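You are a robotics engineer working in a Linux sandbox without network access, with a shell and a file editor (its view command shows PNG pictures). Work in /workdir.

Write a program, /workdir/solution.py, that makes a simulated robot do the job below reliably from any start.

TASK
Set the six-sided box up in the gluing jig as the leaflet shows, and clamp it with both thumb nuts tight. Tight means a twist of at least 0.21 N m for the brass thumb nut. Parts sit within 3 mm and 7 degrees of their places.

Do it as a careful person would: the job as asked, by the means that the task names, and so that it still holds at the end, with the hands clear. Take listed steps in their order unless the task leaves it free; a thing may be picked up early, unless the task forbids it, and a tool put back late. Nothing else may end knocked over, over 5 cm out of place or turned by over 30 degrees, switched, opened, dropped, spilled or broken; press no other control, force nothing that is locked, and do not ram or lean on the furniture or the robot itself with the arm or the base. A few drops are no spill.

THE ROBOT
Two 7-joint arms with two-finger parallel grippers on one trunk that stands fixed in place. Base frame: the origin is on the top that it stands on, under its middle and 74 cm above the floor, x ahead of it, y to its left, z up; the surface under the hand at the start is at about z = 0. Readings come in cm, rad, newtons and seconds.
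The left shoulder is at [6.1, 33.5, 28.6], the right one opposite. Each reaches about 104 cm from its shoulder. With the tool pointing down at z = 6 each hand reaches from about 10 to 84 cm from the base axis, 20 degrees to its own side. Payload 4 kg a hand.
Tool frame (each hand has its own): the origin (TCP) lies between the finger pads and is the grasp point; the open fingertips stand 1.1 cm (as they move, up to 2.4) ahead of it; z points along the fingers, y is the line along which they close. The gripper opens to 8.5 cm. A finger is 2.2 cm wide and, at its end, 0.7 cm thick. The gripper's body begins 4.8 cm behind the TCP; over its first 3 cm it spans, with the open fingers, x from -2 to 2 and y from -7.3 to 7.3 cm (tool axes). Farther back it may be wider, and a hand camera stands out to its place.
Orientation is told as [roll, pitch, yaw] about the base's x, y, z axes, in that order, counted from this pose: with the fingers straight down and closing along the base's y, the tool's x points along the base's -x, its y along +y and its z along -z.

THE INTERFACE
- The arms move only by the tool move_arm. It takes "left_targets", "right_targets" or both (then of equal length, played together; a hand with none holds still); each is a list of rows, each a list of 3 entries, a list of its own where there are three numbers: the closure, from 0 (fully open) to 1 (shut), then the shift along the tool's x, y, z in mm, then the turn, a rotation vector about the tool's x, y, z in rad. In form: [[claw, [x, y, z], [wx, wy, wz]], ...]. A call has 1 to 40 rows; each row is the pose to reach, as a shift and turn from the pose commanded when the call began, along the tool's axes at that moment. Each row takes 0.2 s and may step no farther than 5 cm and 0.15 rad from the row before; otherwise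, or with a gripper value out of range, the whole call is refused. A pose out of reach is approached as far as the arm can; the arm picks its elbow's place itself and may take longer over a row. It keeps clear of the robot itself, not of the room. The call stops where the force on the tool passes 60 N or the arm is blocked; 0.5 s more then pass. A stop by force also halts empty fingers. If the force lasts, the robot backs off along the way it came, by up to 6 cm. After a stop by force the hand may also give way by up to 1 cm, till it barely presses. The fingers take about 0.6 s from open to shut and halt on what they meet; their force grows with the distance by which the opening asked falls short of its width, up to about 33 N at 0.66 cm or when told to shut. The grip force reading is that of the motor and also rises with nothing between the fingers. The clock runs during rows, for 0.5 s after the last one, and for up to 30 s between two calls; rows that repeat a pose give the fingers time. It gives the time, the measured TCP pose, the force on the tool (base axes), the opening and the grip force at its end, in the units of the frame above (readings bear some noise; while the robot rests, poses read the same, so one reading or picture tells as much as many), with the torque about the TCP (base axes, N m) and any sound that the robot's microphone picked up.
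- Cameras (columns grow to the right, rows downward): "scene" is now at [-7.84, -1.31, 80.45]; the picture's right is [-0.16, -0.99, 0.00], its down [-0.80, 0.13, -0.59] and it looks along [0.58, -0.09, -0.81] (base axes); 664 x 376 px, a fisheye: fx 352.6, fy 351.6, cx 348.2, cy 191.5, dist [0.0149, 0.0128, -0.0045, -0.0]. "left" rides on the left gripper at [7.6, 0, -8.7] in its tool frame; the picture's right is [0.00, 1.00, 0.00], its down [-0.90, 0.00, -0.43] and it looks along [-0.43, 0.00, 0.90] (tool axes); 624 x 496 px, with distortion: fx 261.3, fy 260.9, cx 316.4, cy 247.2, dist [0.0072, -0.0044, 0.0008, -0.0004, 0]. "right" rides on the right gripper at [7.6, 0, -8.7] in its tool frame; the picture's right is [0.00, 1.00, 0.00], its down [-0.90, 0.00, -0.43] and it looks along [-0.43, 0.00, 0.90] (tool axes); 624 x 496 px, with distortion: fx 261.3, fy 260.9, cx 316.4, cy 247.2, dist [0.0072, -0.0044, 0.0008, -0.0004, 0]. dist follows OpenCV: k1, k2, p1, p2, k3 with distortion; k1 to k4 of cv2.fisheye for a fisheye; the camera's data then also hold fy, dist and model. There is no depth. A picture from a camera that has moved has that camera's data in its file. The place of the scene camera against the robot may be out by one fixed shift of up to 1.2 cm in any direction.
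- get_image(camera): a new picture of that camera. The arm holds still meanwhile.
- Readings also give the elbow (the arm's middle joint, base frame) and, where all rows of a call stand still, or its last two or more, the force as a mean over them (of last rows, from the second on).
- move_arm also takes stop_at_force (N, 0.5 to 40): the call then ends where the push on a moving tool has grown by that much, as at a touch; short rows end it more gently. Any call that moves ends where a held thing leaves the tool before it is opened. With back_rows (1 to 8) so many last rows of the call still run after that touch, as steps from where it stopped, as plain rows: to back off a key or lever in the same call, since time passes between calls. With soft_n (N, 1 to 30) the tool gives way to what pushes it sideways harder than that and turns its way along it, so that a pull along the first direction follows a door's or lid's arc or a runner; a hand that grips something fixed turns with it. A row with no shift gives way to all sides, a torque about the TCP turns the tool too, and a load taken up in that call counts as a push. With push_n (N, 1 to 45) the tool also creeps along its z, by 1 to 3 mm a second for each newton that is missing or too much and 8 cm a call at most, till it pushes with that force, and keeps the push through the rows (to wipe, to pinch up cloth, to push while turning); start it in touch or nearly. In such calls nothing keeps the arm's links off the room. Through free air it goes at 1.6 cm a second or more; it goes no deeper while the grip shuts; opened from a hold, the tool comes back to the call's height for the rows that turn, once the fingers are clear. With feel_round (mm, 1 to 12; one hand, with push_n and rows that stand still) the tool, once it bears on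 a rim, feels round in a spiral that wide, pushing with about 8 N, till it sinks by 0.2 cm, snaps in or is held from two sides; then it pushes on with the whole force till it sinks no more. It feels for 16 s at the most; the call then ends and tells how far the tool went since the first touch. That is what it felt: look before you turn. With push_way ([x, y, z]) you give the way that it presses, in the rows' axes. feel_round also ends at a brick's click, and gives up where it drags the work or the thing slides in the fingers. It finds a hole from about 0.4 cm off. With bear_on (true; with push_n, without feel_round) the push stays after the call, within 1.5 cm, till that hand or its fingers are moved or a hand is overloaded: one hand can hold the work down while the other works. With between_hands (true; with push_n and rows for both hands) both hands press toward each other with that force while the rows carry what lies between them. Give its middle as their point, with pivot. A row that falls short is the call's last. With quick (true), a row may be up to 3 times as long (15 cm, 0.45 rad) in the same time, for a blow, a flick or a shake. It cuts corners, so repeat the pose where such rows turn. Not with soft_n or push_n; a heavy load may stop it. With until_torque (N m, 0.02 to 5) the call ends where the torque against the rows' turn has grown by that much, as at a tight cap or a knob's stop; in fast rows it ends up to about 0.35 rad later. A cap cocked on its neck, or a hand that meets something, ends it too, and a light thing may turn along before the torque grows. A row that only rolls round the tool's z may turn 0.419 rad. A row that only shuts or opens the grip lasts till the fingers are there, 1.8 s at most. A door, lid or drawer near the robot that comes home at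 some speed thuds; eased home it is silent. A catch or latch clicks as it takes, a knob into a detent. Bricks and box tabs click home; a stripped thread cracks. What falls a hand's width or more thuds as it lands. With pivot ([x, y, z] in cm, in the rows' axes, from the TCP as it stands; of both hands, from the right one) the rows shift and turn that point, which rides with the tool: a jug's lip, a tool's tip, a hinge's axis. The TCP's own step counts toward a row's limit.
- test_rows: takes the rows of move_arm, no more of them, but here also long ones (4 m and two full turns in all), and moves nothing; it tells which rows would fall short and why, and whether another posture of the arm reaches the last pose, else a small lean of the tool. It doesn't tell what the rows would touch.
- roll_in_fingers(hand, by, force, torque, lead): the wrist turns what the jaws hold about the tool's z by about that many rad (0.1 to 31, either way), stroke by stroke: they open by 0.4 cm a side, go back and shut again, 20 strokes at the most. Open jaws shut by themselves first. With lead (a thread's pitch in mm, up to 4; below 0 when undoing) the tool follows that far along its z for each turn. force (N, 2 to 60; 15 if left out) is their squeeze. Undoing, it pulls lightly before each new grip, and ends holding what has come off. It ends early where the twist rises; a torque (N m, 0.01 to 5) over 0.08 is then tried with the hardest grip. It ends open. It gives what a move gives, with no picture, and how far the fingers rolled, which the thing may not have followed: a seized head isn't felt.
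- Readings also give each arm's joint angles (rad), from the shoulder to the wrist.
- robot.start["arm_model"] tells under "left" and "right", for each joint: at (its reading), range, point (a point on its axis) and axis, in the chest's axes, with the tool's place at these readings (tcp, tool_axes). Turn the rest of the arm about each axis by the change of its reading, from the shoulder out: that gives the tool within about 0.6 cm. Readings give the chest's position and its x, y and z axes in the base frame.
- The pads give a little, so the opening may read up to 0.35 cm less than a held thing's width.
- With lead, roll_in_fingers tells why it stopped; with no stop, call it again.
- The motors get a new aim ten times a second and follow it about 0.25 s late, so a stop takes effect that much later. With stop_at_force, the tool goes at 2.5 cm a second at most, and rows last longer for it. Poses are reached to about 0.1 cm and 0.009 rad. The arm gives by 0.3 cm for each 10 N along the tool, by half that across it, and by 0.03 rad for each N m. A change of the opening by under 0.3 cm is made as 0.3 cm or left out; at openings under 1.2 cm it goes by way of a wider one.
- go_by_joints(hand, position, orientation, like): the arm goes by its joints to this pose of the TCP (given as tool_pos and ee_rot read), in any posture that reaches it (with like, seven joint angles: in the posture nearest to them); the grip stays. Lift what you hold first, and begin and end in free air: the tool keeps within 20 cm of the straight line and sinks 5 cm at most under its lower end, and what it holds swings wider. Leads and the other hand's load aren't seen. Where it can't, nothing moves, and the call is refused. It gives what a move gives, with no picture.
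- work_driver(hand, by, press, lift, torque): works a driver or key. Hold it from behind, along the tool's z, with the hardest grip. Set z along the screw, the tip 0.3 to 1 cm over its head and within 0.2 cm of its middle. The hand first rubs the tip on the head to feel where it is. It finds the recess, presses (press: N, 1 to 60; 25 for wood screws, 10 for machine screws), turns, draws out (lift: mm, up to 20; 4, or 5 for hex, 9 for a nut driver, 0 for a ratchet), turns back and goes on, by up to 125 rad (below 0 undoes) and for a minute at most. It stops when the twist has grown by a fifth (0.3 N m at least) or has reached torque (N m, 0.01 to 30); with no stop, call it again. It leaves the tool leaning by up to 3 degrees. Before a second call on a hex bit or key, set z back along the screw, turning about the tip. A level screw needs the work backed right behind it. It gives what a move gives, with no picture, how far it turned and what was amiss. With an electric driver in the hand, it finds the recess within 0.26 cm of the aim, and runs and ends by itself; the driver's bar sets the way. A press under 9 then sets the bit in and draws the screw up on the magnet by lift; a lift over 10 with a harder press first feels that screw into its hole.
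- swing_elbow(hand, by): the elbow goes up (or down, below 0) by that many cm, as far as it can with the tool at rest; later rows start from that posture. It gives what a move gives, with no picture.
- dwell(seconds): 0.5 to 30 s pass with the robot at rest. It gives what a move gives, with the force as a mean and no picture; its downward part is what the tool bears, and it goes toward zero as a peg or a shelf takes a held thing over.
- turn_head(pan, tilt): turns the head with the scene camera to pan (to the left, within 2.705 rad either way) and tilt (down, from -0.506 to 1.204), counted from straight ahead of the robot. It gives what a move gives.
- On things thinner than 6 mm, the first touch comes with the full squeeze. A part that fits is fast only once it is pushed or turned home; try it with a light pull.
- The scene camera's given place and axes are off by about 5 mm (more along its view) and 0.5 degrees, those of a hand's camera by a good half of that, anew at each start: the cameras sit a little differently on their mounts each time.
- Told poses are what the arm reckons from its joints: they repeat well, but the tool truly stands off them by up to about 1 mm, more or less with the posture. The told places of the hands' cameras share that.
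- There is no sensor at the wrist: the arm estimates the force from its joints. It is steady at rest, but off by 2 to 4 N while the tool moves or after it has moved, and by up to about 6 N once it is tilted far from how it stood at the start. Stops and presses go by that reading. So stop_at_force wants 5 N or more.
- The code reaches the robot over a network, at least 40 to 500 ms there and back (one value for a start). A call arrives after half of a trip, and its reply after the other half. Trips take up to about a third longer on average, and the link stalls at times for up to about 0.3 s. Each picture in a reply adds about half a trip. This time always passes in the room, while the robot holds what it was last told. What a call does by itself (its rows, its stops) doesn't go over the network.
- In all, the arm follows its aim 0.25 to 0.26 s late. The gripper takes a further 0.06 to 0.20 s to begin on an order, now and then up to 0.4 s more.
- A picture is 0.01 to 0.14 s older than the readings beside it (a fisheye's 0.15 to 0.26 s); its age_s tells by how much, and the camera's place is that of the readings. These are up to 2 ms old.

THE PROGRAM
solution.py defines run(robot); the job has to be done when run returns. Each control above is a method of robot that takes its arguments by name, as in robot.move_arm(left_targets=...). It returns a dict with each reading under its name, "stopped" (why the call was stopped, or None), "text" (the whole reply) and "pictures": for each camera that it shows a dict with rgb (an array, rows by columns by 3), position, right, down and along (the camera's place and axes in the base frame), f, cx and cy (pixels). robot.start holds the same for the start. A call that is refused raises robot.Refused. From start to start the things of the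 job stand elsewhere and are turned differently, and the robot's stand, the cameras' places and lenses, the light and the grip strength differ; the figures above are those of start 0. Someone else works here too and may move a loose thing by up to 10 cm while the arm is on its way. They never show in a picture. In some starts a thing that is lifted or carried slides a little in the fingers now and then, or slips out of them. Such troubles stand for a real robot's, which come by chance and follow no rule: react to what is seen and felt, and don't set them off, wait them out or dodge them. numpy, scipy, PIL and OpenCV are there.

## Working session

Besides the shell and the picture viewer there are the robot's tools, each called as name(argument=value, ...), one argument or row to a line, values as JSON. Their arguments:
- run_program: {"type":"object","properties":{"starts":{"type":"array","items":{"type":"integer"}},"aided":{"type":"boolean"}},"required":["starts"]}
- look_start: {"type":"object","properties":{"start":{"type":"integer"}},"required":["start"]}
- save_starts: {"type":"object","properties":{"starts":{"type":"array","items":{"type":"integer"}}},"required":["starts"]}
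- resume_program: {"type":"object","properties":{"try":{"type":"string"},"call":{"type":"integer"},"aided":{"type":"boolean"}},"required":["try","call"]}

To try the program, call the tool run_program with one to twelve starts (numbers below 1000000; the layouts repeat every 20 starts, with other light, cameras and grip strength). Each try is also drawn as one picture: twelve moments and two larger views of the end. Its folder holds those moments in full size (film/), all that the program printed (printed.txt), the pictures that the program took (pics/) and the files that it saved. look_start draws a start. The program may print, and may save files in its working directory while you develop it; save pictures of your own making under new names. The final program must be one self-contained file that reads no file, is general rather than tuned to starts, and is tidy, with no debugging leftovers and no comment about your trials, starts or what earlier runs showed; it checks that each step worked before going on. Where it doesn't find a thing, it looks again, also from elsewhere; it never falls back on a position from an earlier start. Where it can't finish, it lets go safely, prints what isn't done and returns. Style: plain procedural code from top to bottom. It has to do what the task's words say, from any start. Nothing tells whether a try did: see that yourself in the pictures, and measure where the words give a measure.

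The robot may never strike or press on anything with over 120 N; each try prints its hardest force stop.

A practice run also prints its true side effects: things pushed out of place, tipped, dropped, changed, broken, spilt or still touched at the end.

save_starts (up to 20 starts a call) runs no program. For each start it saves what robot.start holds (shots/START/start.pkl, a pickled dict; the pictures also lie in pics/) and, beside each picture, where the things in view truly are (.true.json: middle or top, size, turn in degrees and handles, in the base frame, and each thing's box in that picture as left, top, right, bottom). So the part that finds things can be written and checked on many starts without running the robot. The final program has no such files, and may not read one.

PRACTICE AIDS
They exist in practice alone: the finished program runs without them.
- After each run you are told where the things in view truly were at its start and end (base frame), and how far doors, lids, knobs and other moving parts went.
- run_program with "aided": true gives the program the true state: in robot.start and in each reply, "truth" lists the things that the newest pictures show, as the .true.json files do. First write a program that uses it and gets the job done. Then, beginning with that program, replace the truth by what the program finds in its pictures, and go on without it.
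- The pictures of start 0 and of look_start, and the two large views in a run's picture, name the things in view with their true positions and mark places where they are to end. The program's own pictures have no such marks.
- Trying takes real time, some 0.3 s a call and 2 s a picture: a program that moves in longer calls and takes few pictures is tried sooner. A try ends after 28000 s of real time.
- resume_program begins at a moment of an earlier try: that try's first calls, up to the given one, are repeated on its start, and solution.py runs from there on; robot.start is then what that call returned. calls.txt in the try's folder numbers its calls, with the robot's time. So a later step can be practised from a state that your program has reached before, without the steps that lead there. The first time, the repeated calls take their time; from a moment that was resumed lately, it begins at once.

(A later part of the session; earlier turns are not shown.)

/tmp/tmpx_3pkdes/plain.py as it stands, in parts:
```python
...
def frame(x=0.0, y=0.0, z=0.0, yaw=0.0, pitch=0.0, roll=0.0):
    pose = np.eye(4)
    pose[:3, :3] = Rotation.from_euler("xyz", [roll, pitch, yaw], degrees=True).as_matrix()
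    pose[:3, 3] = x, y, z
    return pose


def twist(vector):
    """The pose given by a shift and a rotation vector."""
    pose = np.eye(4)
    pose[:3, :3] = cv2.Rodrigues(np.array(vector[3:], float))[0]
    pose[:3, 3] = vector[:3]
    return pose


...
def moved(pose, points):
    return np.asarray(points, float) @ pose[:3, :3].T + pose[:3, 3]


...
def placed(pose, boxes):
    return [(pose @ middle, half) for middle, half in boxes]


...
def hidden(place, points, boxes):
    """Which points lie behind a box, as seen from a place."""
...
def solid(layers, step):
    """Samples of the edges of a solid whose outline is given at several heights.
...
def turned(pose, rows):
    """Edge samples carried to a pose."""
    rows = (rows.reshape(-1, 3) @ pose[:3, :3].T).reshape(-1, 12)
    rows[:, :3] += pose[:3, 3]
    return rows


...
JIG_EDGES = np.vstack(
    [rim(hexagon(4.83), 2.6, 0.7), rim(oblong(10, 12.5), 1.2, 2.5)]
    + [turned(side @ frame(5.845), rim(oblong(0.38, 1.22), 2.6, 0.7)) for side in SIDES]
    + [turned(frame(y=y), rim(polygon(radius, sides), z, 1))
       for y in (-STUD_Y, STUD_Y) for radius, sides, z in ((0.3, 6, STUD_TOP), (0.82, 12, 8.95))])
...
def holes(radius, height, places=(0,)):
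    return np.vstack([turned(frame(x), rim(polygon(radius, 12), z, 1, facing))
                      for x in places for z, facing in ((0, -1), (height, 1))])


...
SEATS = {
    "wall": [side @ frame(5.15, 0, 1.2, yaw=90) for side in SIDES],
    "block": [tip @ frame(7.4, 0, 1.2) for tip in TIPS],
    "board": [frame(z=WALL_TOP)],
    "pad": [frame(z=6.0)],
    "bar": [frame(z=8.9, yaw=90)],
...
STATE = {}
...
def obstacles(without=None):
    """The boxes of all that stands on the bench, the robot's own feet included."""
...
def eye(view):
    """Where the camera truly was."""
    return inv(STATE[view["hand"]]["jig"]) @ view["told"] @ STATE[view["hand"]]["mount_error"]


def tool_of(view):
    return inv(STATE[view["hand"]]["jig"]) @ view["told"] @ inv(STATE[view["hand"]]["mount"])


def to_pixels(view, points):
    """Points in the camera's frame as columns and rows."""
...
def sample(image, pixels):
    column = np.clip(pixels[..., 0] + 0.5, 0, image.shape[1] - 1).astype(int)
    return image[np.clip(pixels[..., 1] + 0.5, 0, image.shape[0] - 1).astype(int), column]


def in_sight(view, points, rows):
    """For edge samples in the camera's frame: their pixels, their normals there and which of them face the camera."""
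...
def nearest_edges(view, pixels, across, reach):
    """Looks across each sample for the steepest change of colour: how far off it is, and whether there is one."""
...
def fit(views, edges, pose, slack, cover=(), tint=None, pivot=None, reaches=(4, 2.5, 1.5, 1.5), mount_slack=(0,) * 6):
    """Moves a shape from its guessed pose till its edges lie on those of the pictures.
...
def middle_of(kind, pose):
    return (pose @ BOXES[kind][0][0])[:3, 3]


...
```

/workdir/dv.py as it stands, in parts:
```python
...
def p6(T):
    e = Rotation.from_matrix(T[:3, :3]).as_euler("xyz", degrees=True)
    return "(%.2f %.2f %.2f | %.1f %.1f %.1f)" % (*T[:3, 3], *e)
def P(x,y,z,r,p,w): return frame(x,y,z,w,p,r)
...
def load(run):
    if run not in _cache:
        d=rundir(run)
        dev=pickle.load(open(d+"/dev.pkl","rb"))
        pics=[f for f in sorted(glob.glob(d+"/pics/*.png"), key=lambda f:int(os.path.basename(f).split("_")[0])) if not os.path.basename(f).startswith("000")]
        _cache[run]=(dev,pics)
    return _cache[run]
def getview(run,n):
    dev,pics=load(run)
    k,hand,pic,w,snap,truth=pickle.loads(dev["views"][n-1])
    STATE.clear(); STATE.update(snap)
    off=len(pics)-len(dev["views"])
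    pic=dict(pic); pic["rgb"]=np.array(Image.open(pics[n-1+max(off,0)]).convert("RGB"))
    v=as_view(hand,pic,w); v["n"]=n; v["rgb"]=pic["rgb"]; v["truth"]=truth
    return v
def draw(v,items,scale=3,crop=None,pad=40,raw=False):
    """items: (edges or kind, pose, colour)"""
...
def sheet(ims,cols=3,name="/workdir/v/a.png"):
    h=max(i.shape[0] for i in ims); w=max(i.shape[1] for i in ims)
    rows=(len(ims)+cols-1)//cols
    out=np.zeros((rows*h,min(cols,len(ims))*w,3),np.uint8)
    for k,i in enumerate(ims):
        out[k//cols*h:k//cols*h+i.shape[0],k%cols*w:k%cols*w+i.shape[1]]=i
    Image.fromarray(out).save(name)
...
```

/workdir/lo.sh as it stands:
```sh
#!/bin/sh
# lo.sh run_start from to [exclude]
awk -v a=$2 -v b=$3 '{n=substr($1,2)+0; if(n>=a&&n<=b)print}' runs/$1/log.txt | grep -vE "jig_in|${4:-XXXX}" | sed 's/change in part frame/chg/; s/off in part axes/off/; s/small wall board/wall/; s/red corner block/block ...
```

View /workdir/v/a.png

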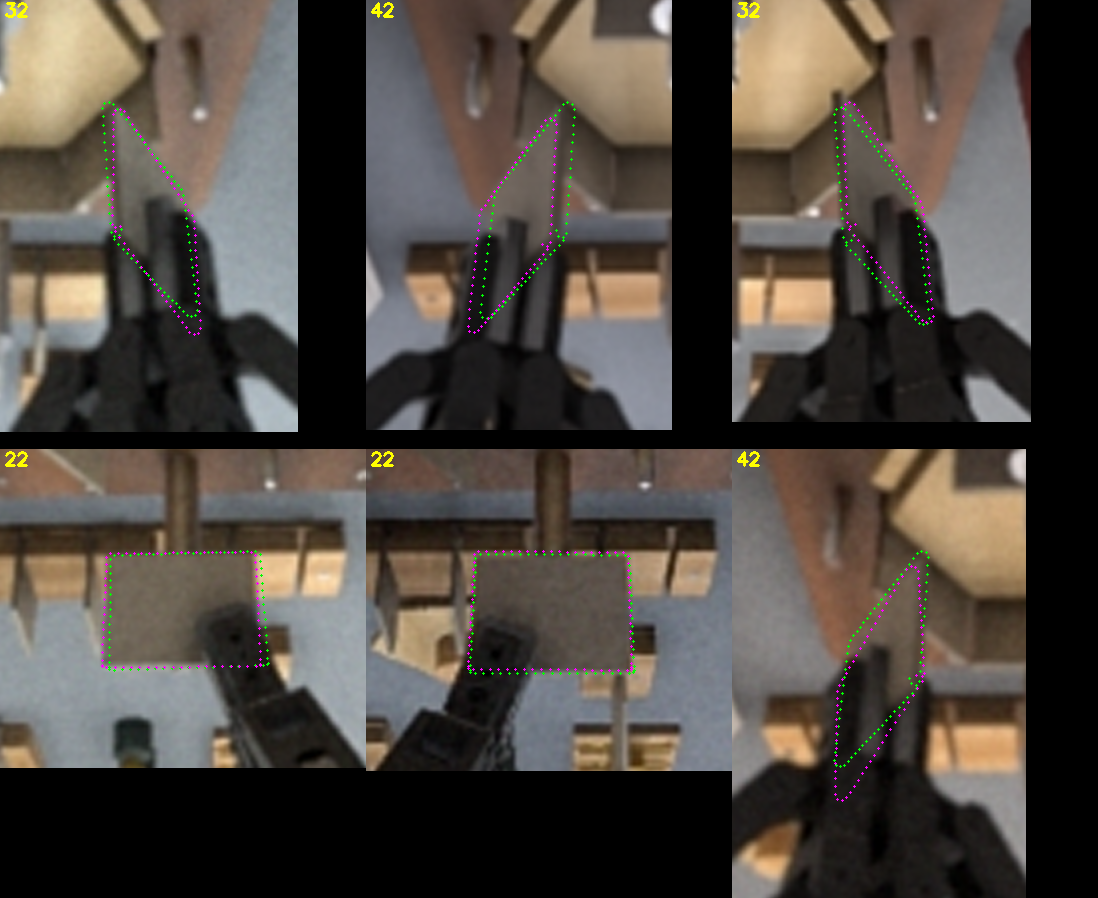

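```bash
cd /workdir && ./lo.sh 015_start9 80 125 "look_again" | cut -c1-140;  ./lo.sh 015_start39 42 137 "look_again" | cut -c1-140
```

```text
[80] pick left wall True width 0.28 part (-6.08 19.45 0.59 | 0.1 0 90.0) grip (-2.23 0.00 5.27 | 0 -20.0 0)
[82] TRUE held wall off [-0.   -0.05 -0.04] tilt 0 yaw 0
[82] measure_grip right True pic 22 sup 0.93 chg (0.00 0.00 0.00 | 0 0 0)
[83] TRUE held wall off [-0.   -0.05  0.06] tilt 0 yaw 0
[83] measure_grip left False pic 23 sup 0.48 chg (0.00 0.00 0.00 | 0 0 0)
[87] mv left (2.26 5.10 7.90 | 180.0 19.9 -0.2) [-0.8, -0.7, 1.4] [0.1, -0.02, 0.11] 0.28 row 10 touch; the commanded pose now lies on th 
[90] mv left (2.14 5.14 7.85 | 179.9 20.3 -0.2) [-1.5, -1.3, 1.0] [0.08, -0.12, 0.06] 0.28 row 11 touch; the commanded pose now lies on th 
[93] mv left (2.39 5.10 7.89 | 180.0 20.3 -0.2) [-1.5, 0, 1.6] [-0.11, -0.1, 0.1] 0.28 row 10 touch; the commanded pose now lies on th 
[96] mv left (2.02 5.10 7.82 | 180.0 20.3 -0.2) [-0.7, 0, 1.6] [-0.11, -0.13, 0.17] 0.28 row 11 touch; the commanded pose now lies on th 
[99] mv left (2.48 5.14 7.90 | -179.8 19.9 -0.1) [-0.5, 0.6, 2.3] [-0.17, -0.08, 0.22] 0.28 row 9 touch; the commanded pose now lies on the 
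[102] mv left (2.14 5.01 7.77 | -179.9 20.3 -0.2) [-0.8, -0.3, 1.8] [0.03, -0.19, 0.14] 0.28 row 11 touch; the commanded pose now lies on th
[105] mv left (2.34 5.20 7.88 | -179.9 20.3 -0.2) [-1.3, -0.9, 1.1] [0.16, -0.17, 0.13] 0.28 row 11 touch; the commanded pose now lies on th
[108] mv left (2.35 5.02 7.91 | -179.9 20.3 -0.2) [-0.6, -1.0, 1.3] [0.23, -0.03, 0.13] 0.28 row 10 touch; the commanded pose now lies on th
[111] mv left (2.20 5.19 7.69 | -179.9 20.3 -0.2) [0.4, -1.1, 1.4] [0.18, 0.09, 0.04] 0.28 row 12 touch; the commanded pose now lies on th 
[112] lower_into False off (0.11 -0.08 1.71 | -0.1 -0.3 -0.1) force [0.3, -1.1, -0.2]
[116] TRUE held wall off [-0.05 -0.08  0.04] tilt 2 yaw 0
[116] measure_grip right True pic 24 sup 0.86 chg (0.06 0.00 -0.04 | 0 -2.8 0)
[117] TRUE held wall off [ 0.01 -0.08  0.08] tilt 2 yaw 0
[117] measure_grip left True pic 25 sup 0.62 chg (0.06 -0.04 0.03 | 0 0.3 0)
[121] lower_into True off (-0.02 -0.01 -0.07 | -0.1 -0.3 0) force [0.4, -1.1, 2.5]
[121] insert True
[125] check_seat wall True pic 26 sup 0.85 at (0.05 5.18 1.22 | 0 0.4 -179.9) off (-0.05 -0.03 0.02 | 0 0.4 0.1)
[125] MARK set_part wall 2
[42] MARK set_part wall 0
[53] pick left wall True width 0.28 part (1.15 19.42 0.60 | 0 0 89.0) grip (0.00 0.00 4.64 | 0 0 0)
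[55] TRUE held wall off [ 0.02 -0.13  0.08] tilt 0 yaw -60.0
[55] measure_grip right True pic 17 sup 0.80 chg (-0.27 0.00 0.14 | 0 -0.4 0)
[56] TRUE held wall off [ 0.31 -0.13  0.04] tilt 0 yaw -60.0
[56] measure_grip left True pic 18 sup 0.83 chg (-0.08 -0.01 -0.00 | 0 0.4 0)
[60] mv left (4.31 2.83 7.26 | -179.7 0 -60.2) [0.7, -0.7, 0.7] [0.39, 0.21, -0.06] 0.28 row 10 touch; the commanded pose now lies on th 
[63] mv left (4.23 2.93 7.26 | -179.7 0 -60.2) [0.9, -0.6, 1.6] [0.43, 0, -0.07] 0.28 row 8 touch; the commanded pose now lies on the 
[66] mv left (4.38 2.74 7.28 | -179.7 0 -60.2) [-0.2, -0.3, 0.7] [0.42, 0, -0.03] 0.28 row 9 touch; the commanded pose now lies on the 
[69] mv left (4.13 3.05 7.26 | -179.7 0 -60.2) [0.3, 1.3, 0.9] [0.04, 0.11, -0.09] 0.28 row 9 touch; the commanded pose now lies on the 
[72] mv left (4.44 2.59 5.86 | -179.7 0 -60.2) [0.8, -1.0, 1.7] [0.15, 0.2, 0.13] 0.28 row 17 touch; the commanded pose now lies on th 
[72] lower_into True off (-0.30 -0.02 0.11 | -0.3 0 -0.2) force [0.8, -1.0, 1.7]
[72] insert True
[76] check_seat wall True pic 19 sup 0.95 at (4.41 2.63 1.14 | 0.2 0 119.9) off (0.08 0.02 -0.06 | 0.2 0 -0.1)
[76] MARK set_part wall 1
[88] pick left wall True width 0.32 part (-6.05 19.49 0.60 | 0.1 0 89.7) grip (-2.23 0.00 4.87 | 0 -20.0 0)
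[91] TRUE held wall off [0.13 0.   0.13] tilt 0 yaw 180.0
[91] measure_grip right True pic 22 sup 0.84 chg (0.00 0.00 0.00 | 0 0 0)
[92] TRUE held wall off [0.13 0.   0.13] tilt 0 yaw 180.0
[92] measure_grip left True pic 23 sup 0.89 chg (0.01 -0.04 -0.01 | 0 -0.2 0)
[96] mv left (-2.21 5.19 7.58 | -180.0 19.8 180.0) [-0.3, -1.7, 1.3] [0.33, 0.01, 0.26] 0.32 row 8 touch; the commanded pose now lies on the
[99] mv left (-2.11 5.20 7.59 | -180.0 19.8 180.0) [1.2, -1.2, 0.3] [0.13, 0.14, 0.14] 0.32 row 9 touch; the commanded pose now lies on the 
[102] mv left (-2.35 5.22 7.61 | -180.0 19.8 180.0) [0.3, -0.5, 0.4] [0.24, -0.06, 0.11] 0.32 row 10 touch; the commanded pose now lies on t
[105] mv left (-2.03 5.19 6.68 | -179.9 20.1 -179.9) [0.6, -1.3, 0.9] [0.17, 0.18, 0] 0.32 row 16 touch; the commanded pose now lies on th 
[108] mv left (-2.48 5.20 7.60 | 179.9 20.0 180.0) [2.3, -0.3, 1.1] [0.27, 0.43, 0.13] 0.32 row 10 touch; the commanded pose now lies on th 
[111] mv left (-2.06 5.24 7.56 | -180.0 20.0 180.0) [1.6, -1.9, 2.6] [0.31, 0.37, 0.07] 0.32 row 9 touch; the commanded pose now lies on the
[114] mv left (-2.28 5.16 7.56 | 179.9 20.0 180.0) [0.8, -0.7, 0.4] [0.24, 0.11, 0.11] 0.32 row 9 touch; the commanded pose now lies on the 
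[117] mv left (-2.28 5.25 7.58 | -180.0 20.0 180.0) [0.4, -0.9, 1.5] [0.25, 0.13, 0.09] 0.32 row 7 touch; the commanded pose now lies on the
[120] mv left (-2.14 5.15 7.58 | 179.9 20.0 180.0) [1.1, 0.7, 0.7] [0.03, 0.08, 0.04] 0.32 row 9 touch; the commanded pose now lies on the 
[121] lower_into False off (0.10 -0.08 1.71 | 0 -0.1 0) force [-0.2, -0.3, -0.5]
[125] TRUE held wall off [-0.06  0.09 -0.29] tilt 6 yaw -180.0
[125] measure_grip right True pic 24 sup 0.98 chg (-0.22 0.00 -0.42 | 0 7.5 0)
[126] TRUE held wall off [-0.15  0.09  0.13] tilt 6 yaw -180.0
[126] measure_grip left True pic 25 sup 0.92 chg (-0.10 -0.00 -0.05 | 0 0.1 0)
[130] mv left (-2.61 5.20 7.63 | 179.8 27.3 -180.0) [-0.1, -1.8, 1.1] [0.47, 0.01, 0.27] 0.32 row 11 touch; the commanded pose now lies on t
[133] lower_into True off (0.12 0.01 -0.02 | 0.2 0.1 0.1) force [0.7, -1.1, 2.9]
[133] insert True
[137] check_seat wall True pic 26 sup 0.76 at (0.01 5.16 1.19 | -0.6 0.4 0.2) off (0.01 0.01 -0.01 | -0.6 0.4 0.2)
[137] MARK set_part wall 2
```

```bash
cd /workdir && ./lo.sh 015_start26 185 212 "look_again" | cut -c1-140; ./lo.sh 015_start26 335 400 | cut -c1-150 | head -24; cat > x.py <<'E'
from dv import *
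import re
d="runs/015_start26"
dev,_=load(d)
last=None
for n in range(40,len(dev["views"])+1):
    t=pickle.loads(dev["views"][n-1])[5]
    w=[(x["centre"],x["tilt"]) for x in t if "wall board" in x["name"] and abs(x["centre"][0]-41.5)<1.5 and abs(x["centre"][1]-1.4)<1.5]
    if w and w!=last: print(n,w); last=w
E
python3 x.py
```

```text
[191] pick left wall True width 0.27 part (12.04 19.49 0.59 | -0.1 0 90.4) grip (0.00 0.00 4.64 | 0 0 180.0)
[193] TRUE held wall off [0.06 0.05 0.17] tilt 0 yaw -120.0
[193] measure_grip right True pic 42 sup 0.70 chg (0.65 -0.00 0.77 | 0 -14.3 0)
[194] TRUE held wall off [-0.12 -0.04 -0.52] tilt 0 yaw -120.0
[194] measure_grip left True pic 43 sup 0.90 chg (-0.06 0.00 0.02 | 0 0.4 0)
[196] mv left (5.04 -2.48 7.52 | -180.0 13.9 60.0) [0.3, -1.1, 0.5] [0.11, -0.08, 0.05] 0.27 row 4 touch; the commanded pose now lies on the
[196] lower_into False off (0.02 -0.46 2.44 | 0 0 0) force [0.3, -1.1, 0.5]
[200] TRUE held wall off [-0.12 -0.04 -0.46] tilt 14 yaw -120.0
[200] measure_grip right True pic 44 sup 0.51 chg (1.82 -0.00 -1.15 | 0 -23.3 0)
[201] TRUE held wall off [-0.66 -0.04  1.13] tilt 14 yaw -120.0
[201] measure_grip left True pic 45 sup 0.70 chg (-0.01 -0.00 -0.02 | 0 0.3 0)
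[205] lower_into True off (0.03 -0.04 0.16 | -0.2 0 0.2) force [-0.1, 0.7, 5.7]
[205] insert True
[209] check_seat wall True pic 46 sup 0.81 at (4.37 -2.56 1.29 | 1.0 1.8 61.9) off (-0.03 0.09 0.09 | 1.0 1.8 1.9)
[209] MARK do_step block
[336] TRUE held block off [-0.01 -0.04  0.03] tilt 0 yaw -60.0
[336] measure_grip right True pic 67 sup 0.50 chg (-0.06 0.00 0.01 | 0 0.8 0)
[340] lower_into True off (0.02 -0.01 0.04 | 0.1 0 -0.1) force [-1.9, -3.5, 5.7]
[340] insert True
[344] check_seat block True pic 68 sup 0.78 at (3.58 -6.55 1.35 | -1.9 -0.9 -59.7) off (0.06 -0.18 0.15 | -1.9 -0.9 0.3)
[344] MARK do_step board
[346] MARK lay_board
[350] look_again board pic 69 sup 0.38 at (-4.21 33.15 5.90 | 90.3 0 92.8) -> (-4.14 33.49 5.93 | 90.0 0 90.1) moved 0.04 0.1
[356] pick left board True width 0.27 part (-4.16 33.52 5.92 | 89.9 0 90.0) grip (0.00 5.94 0.15 | 90.0 0 180.0)
[359] TRUE held six-sided bottom board off [-0.09  0.09  0.05] tilt 128 yaw 29.0
[359] measure_grip right True pic 71 sup 0.82 chg (0.00 0.00 0.00 | 0 0 0)
[368] check_seat board False pic 72 sup 1.00 at (-0.06 -0.08 6.41 | -3.4 -6.5 -0.2) off (-0.06 -0.08 0.71 | -3.4 -6.5 -0.2)
[372] spot pic 73 pad 0.72(16.72 33.94 -0.01 | 0 -0.1 25.7)
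[374] spot pic 74 pad 0.91(16.66 33.97 -0.03 | -0.1 0 25.8)
[378] spot pic 76 pad 0.83(16.61 33.97 -0.03 | -0.1 0 26.9)
[383] MARK lay_board
[386] spot pic 78 pad 0.65(16.71 33.89 -0.00 | 0 -0.1 25.9)
[388] spot pic 79 pad 0.89(16.67 33.96 -0.03 | -0.1 0 25.8)
[392] spot pic 81 pad 0.81(16.64 33.95 -0.03 | -0.1 -0.1 26.7)
[398] MARK lay_board
[398] cpu 57
42 [([41.8, 1.2, 10.5], 0)]
43 [([41.9, 1.2, 10.5], 0)]
44 [([41.7, 1.0, 9.9], 14)]
45 [([41.7, 1.0, 9.8], 14)]
46 [([40.9, 0.1, 4.4], 24)]
51 [([40.8, 0.2, 4.4], 24)]
68 [([41.5, 1.5, 4.4], 10)]
72 [([41.5, 1.4, 4.4], 10)]
```

```bash
cd /workdir && ./lo.sh 015_start2 285 322 | cut -c1-150; echo; ./lo.sh 015_start7 215 277 | grep -v "row" | cut -c1-150 | tail -22; echo; ./lo.sh 015_start30 212 259 | cut -c1-150
```

```text
[286] TRUE held block off [-0.02 -0.05 -0.09] tilt 0 yaw -120.0
[286] measure_grip right True pic 60 sup 0.66 chg (-0.17 0.00 0.06 | 0 0.5 0)
[290] mv right (-3.22 -5.51 7.16 | 179.8 20.3 59.8) [0.9, 0.7, 2.6] [0.35, -0.26, -0.03] 2.61 row 30 touch; the commanded pose now lies on t 
[290] lower_into True off (-0.16 0.02 0.10 | 0.2 0.2 -0.2) force [0.9, 0.7, 2.6]
[290] insert True
[294] check_seat block True pic 61 sup 0.87 at (-3.72 -6.36 1.32 | 0 -0.6 -119.5) off (-0.03 -0.04 0.12 | 0 -0.6 0.5)
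[294] MARK set_part block 5
[294] plan_shift block right cost 1.0 goal (8.00 -32.00 0.00 | 0 0 60.0)
[297] look_again block pic 62 sup 0.91 at (-10.01 -38.17 -0.01 | 0 0.2 -85.6) -> (-10.01 -38.17 -0.01 | 0 0.2 -85.6) moved 0.04 1.2
[303] pick right block True width 2.61 part (-10.05 -38.18 -0.00 | 0 0 -86.8) grip (-0.09 -0.00 5.43 | 0 -20.0 180.0)
[306] TRUE held block off [ 0.17 -0.09 -0.03] tilt 0 yaw 60.0
[306] measure_grip right True pic 63 sup 0.97 chg (0.00 0.00 -0.01 | 0 -0.1 0)
[308] mv right (7.99 -32.06 5.48 | -179.8 20.1 59.9) [0.4, 0.9, -0.2] [-0.01, 0.01, 0.02] 2.61 row 13 touch; the commanded pose now lies on t 
[310] set_down True
[314] look_again block pic 64 sup 0.90 at (8.00 -32.05 0.02 | -0.1 0.2 60.6) -> (8.00 -32.05 0.02 | -0.1 0.2 60.5) moved 0.06 0.6
[319] mv right (7.50 -32.89 8.00 | -179.6 19.7 -119.6) [0.9, -0.6, -0.7] [0.21, 0.07, -0.09] 0 row 4 the held thing left the tool; the comman 
[320] pick right block False width 0.00 part (8.00 -32.00 0.00 | 0 0 60.0) grip (-0.96 0.00 5.91 | 0 -20.0 0)
[321] TRUE held block off [ 0.55  0.64 -7.07] tilt 0 yaw 40.0
[322] TRUE held block off [ 0.55  0.64 -7.07] tilt 0 yaw 40.0
[322] cpu 48

[237] lower_into True off (0.05 0.01 0.08 | 0 0 0.2) force [-0.3, -0.6, 6.4]
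[237] insert True
[241] check_seat block True pic 52 sup 0.99 at (7.43 -0.04 1.38 | 0 0.3 0) off (0.03 -0.04 0.18 | 0 0.3 0)
[241] MARK set_part block 1
[244] look_again block pic 53 sup 0.60 at (-8.58 -48.29 -0.00 | 0.1 0 -157.8) -> (-8.57 -48.29 0.00 | 0.2 0 -157.7) moved 0.38 12.2
[250] pick right block True width 2.61 part (-8.34 -47.99 -0.00 | 0 0 -169.8) grip (-0.71 0.00 5.98 | 0 10.0 180.0)
[253] TRUE held block off [-0.4   0.04  0.17] tilt 0 yaw -120.0
[253] measure_grip right False pic 54 sup 0.35 chg (0.00 0.00 0.00 | 0 0 0)
[255] lower_into False off (0.56 -0.02 4.37 | -0.1 -0.1 0.2) force [0.8, 0.5, 2.0]
[259] TRUE held block off [-0.37  0.05  0.15] tilt 0 yaw -120.0
[259] measure_grip right False pic 55 sup 0.29 chg (0.00 0.00 0.00 | 0 0 0)
[261] lower_into False off (0.56 0.01 4.38 | -0.1 -0.1 0.2) force [-0.4, 0.9, 1.2]
[265] TRUE held block off [-0.45  0.01  0.08] tilt 0 yaw -120.0
[265] measure_grip right False pic 56 sup 0.34 chg (0.00 0.00 0.00 | 0 0 0)
[267] lower_into False off (0.56 -0.03 4.38 | -0.1 -0.1 0.2) force [0.6, 0.3, 1.7]
[271] TRUE held block off [-0.43 -0.05  0.16] tilt 0 yaw -120.0
[271] measure_grip right False pic 57 sup 0.34 chg (0.00 0.00 0.00 | 0 0 0)
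[273] lower_into False off (0.53 -0.04 4.38 | -0.1 -0.1 0.2) force [0, 0.5, 1.5]
[274] insert False
[275] TRUE held block off [-0.44 -0.03  0.17] tilt 0 yaw -120.0
[276] TRUE held block off [-0.44 -0.03  0.17] tilt 0 yaw -120.0
[276] cpu 59

[214] look_again block pic 51 sup 0.84 at (15.28 -29.51 0.02 | -0.1 0.2 146.1) -> (15.28 -29.51 0.02 | -0.1 0.2 146.1) moved 0.07 0.5
[220] pick right block True width 2.60 part (15.35 -29.50 -0.00 | -0.1 0.1 146.6) grip (-0.96 0.00 5.91 | 0 -20.0 0)
[222] TRUE held block off [-0.07  0.06  0.05] tilt 0 yaw 60.0
[222] measure_grip right True pic 52 sup 0.70 chg (-0.25 0.00 0.13 | 0 0.5 0)
[226] lower_into True off (-0.14 0.01 0.14 | 0.1 0.3 0) force [-2.7, -4.3, 5.2]
[226] insert True
[230] check_seat block True pic 53 sup 0.80 at (3.65 6.39 1.33 | -0.2 -0.1 60.0) off (-0.04 0.03 0.13 | -0.2 -0.1 0)
[230] MARK set_part block 2
[232] look_again block pic 54 sup 0.93 at (-7.81 -28.24 0.02 | 0 0.1 -115.6) -> (-7.81 -28.24 0.01 | 0 0.1 -115.7) moved 0.10 0.9
[238] pick right block True width 2.60 part (-7.81 -28.14 -0.00 | 0 0 -114.8) grip (-0.96 0.00 5.91 | 0 -20.0 0)
[240] TRUE held block off [ 0.09 -0.05  0.07] tilt 1 yaw 121.0
[240] measure_grip right True pic 55 sup 0.78 chg (-0.06 0.00 0.14 | 0 -0.1 0)
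[244] lower_into True off (-0.06 -0.01 0.12 | -0.1 0.1 -0.2) force [0.5, -2.6, 5.1]
[244] insert True
[248] check_seat block True pic 56 sup 0.84 at (-3.73 6.35 1.34 | -0.1 -0.2 120.2) off (-0.03 0.05 0.14 | -0.1 -0.2 0.2)
[248] MARK set_part block 3
[251] look_again block pic 57 sup 0.95 at (-9.08 -37.44 0.01 | 0 0 -64.2) -> (-9.08 -37.44 0.01 | 0 0 -64.2) moved 0.05 1.1
[257] mv right (-9.19 -37.27 13.06 | -180.0 9.9 -64.4) [-1.2, -0.2, 1.1] [-0.01, -0.27, -0.16] 0 row 4 the held thing left the tool; the comman 
[257] pick right block False width 0.00 part (-9.11 -37.40 -0.00 | -0.1 0 -65.3) grip (-0.19 -0.00 5.98 | 0 -10.0 180.0)
[258] TRUE held block off [-6.17 -2.7  -8.43] tilt 90 yaw -127.0
[259] TRUE held block off [-6.17 -2.7  -8.43] tilt 90 yaw -127.0
[259] cpu 48
```

```bash
cd /workdir && cat > x.py <<'E'
from dv import *
import re
ims=[]
for d,n in (("runs/015_start30",52),("runs/015_start2",60),("runs/015_start2",63),("runs/015_start7",54)):
    v=getview(d,n); at=tool_of(v); exp=at@STATE["right"]["load"]["grip"]
    ims.append(draw(v,[("block",exp,G)],scale=5,pad=12))
v=getview("runs/015_start30",53); ims.append(draw(v,[("block",SEATS["block"][1],G)],scale=5,pad=12))
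v=getview("runs/015_start7",53); ims.append(draw(v,[("block",P(-8.57,-48.29,0,0,0,-157.7),G)],scale=5,pad=12))
sheet(ims,3)
E
python3 x.py
```

```text
(no output)
```

View /workdir/v/a.png

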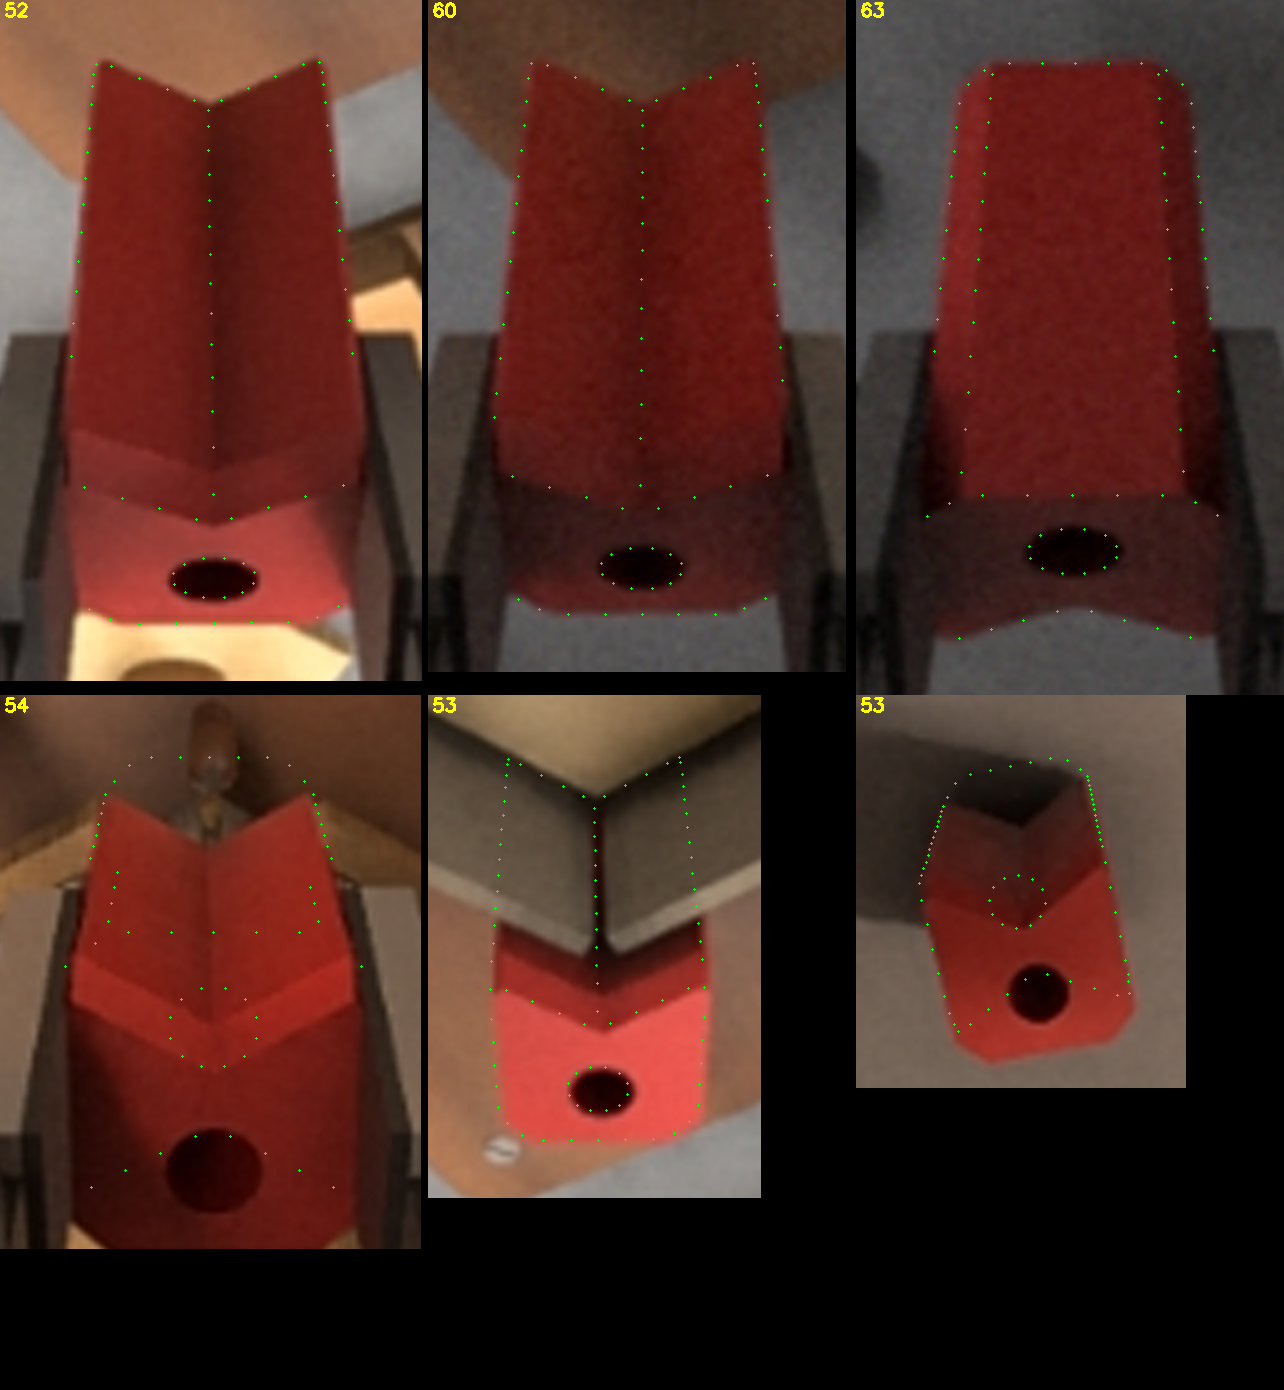

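```bash
cd /workdir && cat > x.py <<'E'
from dv import *
import re
from scipy.optimize import least_squares
names="back cy cx hw apex apex_end tipx tipy H z0 z1 r notchx".split()
p0=np.array([0.9,0.91,0.48,1.3,1.2,0.98,0.7,1.25,5.5,0.4,5.05,0.4,0.35])
def model(p):
    back,cy,cx,hw,apex,ae,tipx,tipy,H,z0,z1,r,nx=p
    def out(a):
        half=np.array([(back,cy),(cx,hw),(-a-nx,hw),(-a-tipx,tipy)]); return np.vstack([half,(-a,0),half[::-1]*[1,-1]])
    return np.vstack([solid([(0,out(ae)),(z0,out(apex)),(z1,out(apex)),(H,out(ae))],0.4),holes(r,H)])
data=[]
for s in (2,4,7,9,23,26,30):
    d="runs/015_start%d"%s; txt=open(d+"/log.txt").read()
    for m in re.finditer(r"(look_again block|check_seat block True) pic (\d+) support (\S+) at \(([^)]*)\)",txt):
        if float(m.group(3))<0.75: continue
        v=getview(d,int(m.group(2))); q=[float(x) for x in m.group(4).replace("|","").split()]
        pose=frame(q[0],q[1],0 if m.group(1)[0]=="l" else 1.2,yaw=q[5])
        cover=[b for b in obstacles() if norm(b[0][:2,3]-middle_of("block",pose)[:2])>1]
        data.append([v,eye(v),pose,cover])
print(len(data))
p=p0.copy()
for it in range(4):
    E=model(p); D=[]
    for k in range(len(p)):
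        q=p.copy(); q[k]+=1e-5; D.append((model(q)[:,:3]-E[:,:3])/1e-5)
    A=np.eye(len(p))/0.1**2; b=(p0-p)/0.1**2; sup=[]
    for dd in data:
        v,cam,pose,cover=dd
        S.eye=lambda view,c=cam:c
        pose,su,_=S.fit([v],E,pose,(0.3,0.3,0.01,0.1,0.1,3),cover,"red",reaches=(2.5,1.5)) if "red" in v else S.fit([v],E,pose,(0.3,0.3,0.01,0.1,0.1,3),cover,reaches=(2.5,1.5)); dd[2]=pose; sup.append(su)
        rel=inv(cam)@pose; rows=turned(rel,E); px,ac,sh=in_sight(v,rows[:,:3],rows); sh&=sample(v["field"],px)>0
        sh[sh]=~hidden(np.zeros(3),rows[sh,:3],v["fingers"]+placed(inv(cam),cover))
        e,f=nearest_edges(v,px[sh],ac[sh],2); idx=np.flatnonzero(sh)[f]; e=e[f]
        pr=lambda pts:(to_pixels(v,moved(rel,pts))*ac[idx]).sum(1)
        X=E[idx,:3]; base=pr(X)
        Jp=np.transpose([(pr(X+1e-4*d_[idx])-base)/1e-4 for d_ in D])
        Jn=np.transpose([(pr(moved(twist(1e-4*np.eye(6)[k]),X))-base)/1e-4 for k in (0,1,5)])
        w=np.sqrt(1/(1+(e/0.6)**2))[:,None]; Jp*=w; Jn*=w; r=e*w[:,0]
        Pj=np.eye(len(r))-Jn@np.linalg.pinv(Jn)
        A+=Jp.T@Pj@Jp; b+=Jp.T@Pj@r
    print(np.mean(sup),dict(zip(names,np.round(p,3))))
    p=p+np.linalg.solve(A,b)
print(dict(zip(names,np.round(p,3))))
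E
python3 x.py | sed 's/np.float64//g'
```

```text
63
0.8943384746651046 {'back': (0.9), 'cy': (0.91), 'cx': (0.48), 'hw': (1.3), 'apex': (1.2), 'apex_end': (0.98), 'tipx': (0.7), 'tipy': (1.25), 'H': (5.5), 'z0': (0.4), 'z1': (5.05), 'r': (0.4), 'notchx': (0.35)}
0.900545998372676 {'back': (0.904), 'cy': (0.908), 'cx': (0.469), 'hw': (1.306), 'apex': (1.189), 'apex_end': (0.987), 'tipx': (0.708), 'tipy': (1.253), 'H': (5.512), 'z0': (0.332), 'z1': (5.055), 'r': (0.41), 'notchx': (0.392)}
0.901533070098325 {'back': (0.907), 'cy': (0.909), 'cx': (0.467), 'hw': (1.308), 'apex': (1.186), 'apex_end': (0.986), 'tipx': (0.711), 'tipy': (1.252), 'H': (5.507), 'z0': (0.3), 'z1': (5.028), 'r': (0.412), 'notchx': (0.41)}
0.9037576589516148 {'back': (0.907), 'cy': (0.911), 'cx': (0.465), 'hw': (1.308), 'apex': (1.183), 'apex_end': (0.986), 'tipx': (0.712), 'tipy': (1.25), 'H': (5.51), 'z0': (0.301), 'z1': (5.018), 'r': (0.412), 'notchx': (0.413)}
{'back': (0.907), 'cy': (0.911), 'cx': (0.465), 'hw': (1.308), 'apex': (1.183), 'apex_end': (0.986), 'tipx': (0.71), 'tipy': (1.249), 'H': (5.512), 'z0': (0.301), 'z1': (5.011), 'r': (0.412), 'notchx': (0.413)}
```

```bash
cd /workdir && ./lo.sh 015_start9 440 517 | grep -v "row" | cut -c1-140 | head -24; echo; ./lo.sh 015_start4 415 437 | cut -c1-150; echo; ./lo.sh 015_start23 362 405 | cut -c1-200
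```

```text
[472] lower_into False off (0.56 -0.22 3.68 | 0 0 -0.2) force [-0.1, -1.2, -0.9]
[476] TRUE held block off [ 0.28 -0.05  0.08] tilt 0 yaw 120.0
[476] measure_grip right False pic 68 sup 0.32 chg (0.00 0.00 0.00 | 0 0 0)
[514] lower_into False off (0.55 -0.24 3.68 | 0.1 0 -0.2) force [1.2, 2.3, -1.7]
[515] insert False
[516] TRUE held block off [ 0.24 -0.02  0.01] tilt 0 yaw 120.0
[517] TRUE held block off [ 0.24 -0.02  0.01] tilt 0 yaw 120.0
[517] cpu 49

[416] TRUE held pressing pad off [ 0.   -0.09  0.95] tilt 0 yaw -31.0
[416] measure_grip left True pic 77 sup 0.75 chg (0.03 -0.01 -0.03 | 0.2 0.1 -1.2)
[420] lower_into True off (0.04 -0.03 -0.08 | 0.1 0.1 0) force [-0.8, 1.4, 0.8]
[420] insert True
[424] check_seat pad True pic 78 sup 0.91 at (0.00 -0.03 5.85 | -0.4 0.1 0.1) off (0.00 -0.03 -0.15 | -0.4 0.1 0.1)
[424] MARK do_step bar
[426] MARK set_part bar 0
[429] look_again bar pic 79 sup 0.20 at (20.02 -28.61 -0.01 | 0 0 -178.7) -> (19.49 -28.53 0.01 | 0 0 177.8) moved 0.88 0
[435] pick right bar True width 2.60 part (20.35 -28.37 0.00 | 0 0 177.7) grip (4.20 0.00 2.88 | 0 30.0 0)
[435] travel FAILED right to (-0.00 -4.20 16.73 | 180.0 -30.0 90.0)
[435] insert False
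[436] TRUE held green clamp bar off [ 0.03 -0.05  0.07] tilt 0 yaw -3.0
[437] TRUE held green clamp bar off [ 0.03 -0.05  0.07] tilt 0 yaw -3.0
[437] cpu 63

[366] pick right bar True width 2.61 part (-0.00 -39.64 -0.01 | 0 0.1 177.7) grip (-1.92 0.00 2.81 | 0 -10.0 0)
[369] TRUE held green clamp bar off [-0.12  0.01 -0.18] tilt 0 yaw -90.0
[369] measure_grip right True pic 73 sup 0.57 chg (-0.03 -0.01 -0.01 | 0 -0.1 0)
[373] lower_into True off (-0.05 0.03 0.08 | 0.3 0 0.2) force [-1.8, 0.4, 1.3]
[373] insert True
[377] check_seat bar True pic 74 sup 0.68 at (0.02 0.01 8.97 | -0.2 0.5 -90.0) off (-0.01 0.02 0.07 | -0.2 0.5 0)
[377] MARK do_step nut
[377] MARK set_nut 0
[379] look_again nut pic 75 sup 0.76 at (-2.56 -26.91 0.00 | 0 0 1.7) -> (-2.56 -26.90 -0.00 | 0 0 -9.7) moved 0.01 7.7
[385] pick right nut True width 2.79 part (-2.57 -26.92 0.00 | 0 0 -2.0) grip (0.00 0.00 2.73 | 0 0 -120.0)
[388] TRUE held brass thumb nut off [ 0.01 -0.07 -0.22] tilt 0 yaw -54.0
[388] measure_grip right True pic 76 sup 0.54 chg (0.05 0.05 0.05 | 0.5 -0.3 0)
[392] lower_into True off (0.09 -0.03 0.10 | 0.1 -0.3 0.1) force [0.6, 3.3, 1.7]
[394] mv right (-0.05 -9.71 13.65 | 179.9 0.8 -99.9) [0.4, -0.4, -0.3] [0.06, -0.11, 0.07] 2.76 row 6 touch; the commanded pose now lies on th 
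[395] start_thread True (-0.05 -9.71 13.65 | 179.9 0.8 -99.9) [-0.3, 1.8, -0.4]
[395] insert True
[397] MARK tighten 0
[401] check_seat nut True pic 77 sup 0.92 at (0.02 -9.80 10.84 | 0 -0.2 0) off (0.02 0.00 -0.16 | 0 -0.2 0)
[404] roll_in_fingers right (-0.02 -9.74 13.18 | 180.0 -0.5 -172.1) [-0.4, -0.9, -1.0] [-0.12, -0.22, -0.15] 4.41  ['fingers rolled: 13.998', 'strokes: 5']
[405] travel FAILED right to (0.00 -9.80 17.93 | 180.0 0 90.0)
[405] tighten False
[405] cpu 53
```

```bash
cd /workdir && cat > x.py <<'E'
from dv import *
d="runs/015_start32"
ims=[]
v=getview(d,1); ims.append(draw(v,[(JIG_EDGES,P(37.34,-1.57,0.23,-.4,.1,0),G),(JIG_EDGES,P(37,-1,0,0,0,0),R)],scale=2,pad=10))
vs=[getview(d,n) for n in (2,3,4,5,6)]
print(p6(STATE["left"]["jig"]))
for v in vs[:3]: ims.append(draw(v,[(JIG_EDGES,np.eye(4),G)],scale=2,pad=10,crop=(150,40,480,400)))
v=getview("runs/015_start30",59 if 0 else len(load("runs/015_start30")[0]["views"]))
STATE["right"]["load"]=None
ims.append(draw(v,[("block",inv(STATE["right"]["jig"])@P(22.5,-33.5,1.3,0,0,0)@frame(z=-2.7),G)],scale=5,pad=35,raw=True))
sheet(ims,3)
E
python3 x.py
```

```text
(37.34 -1.57 0.00 | 0.0 0.0 0.0)
```

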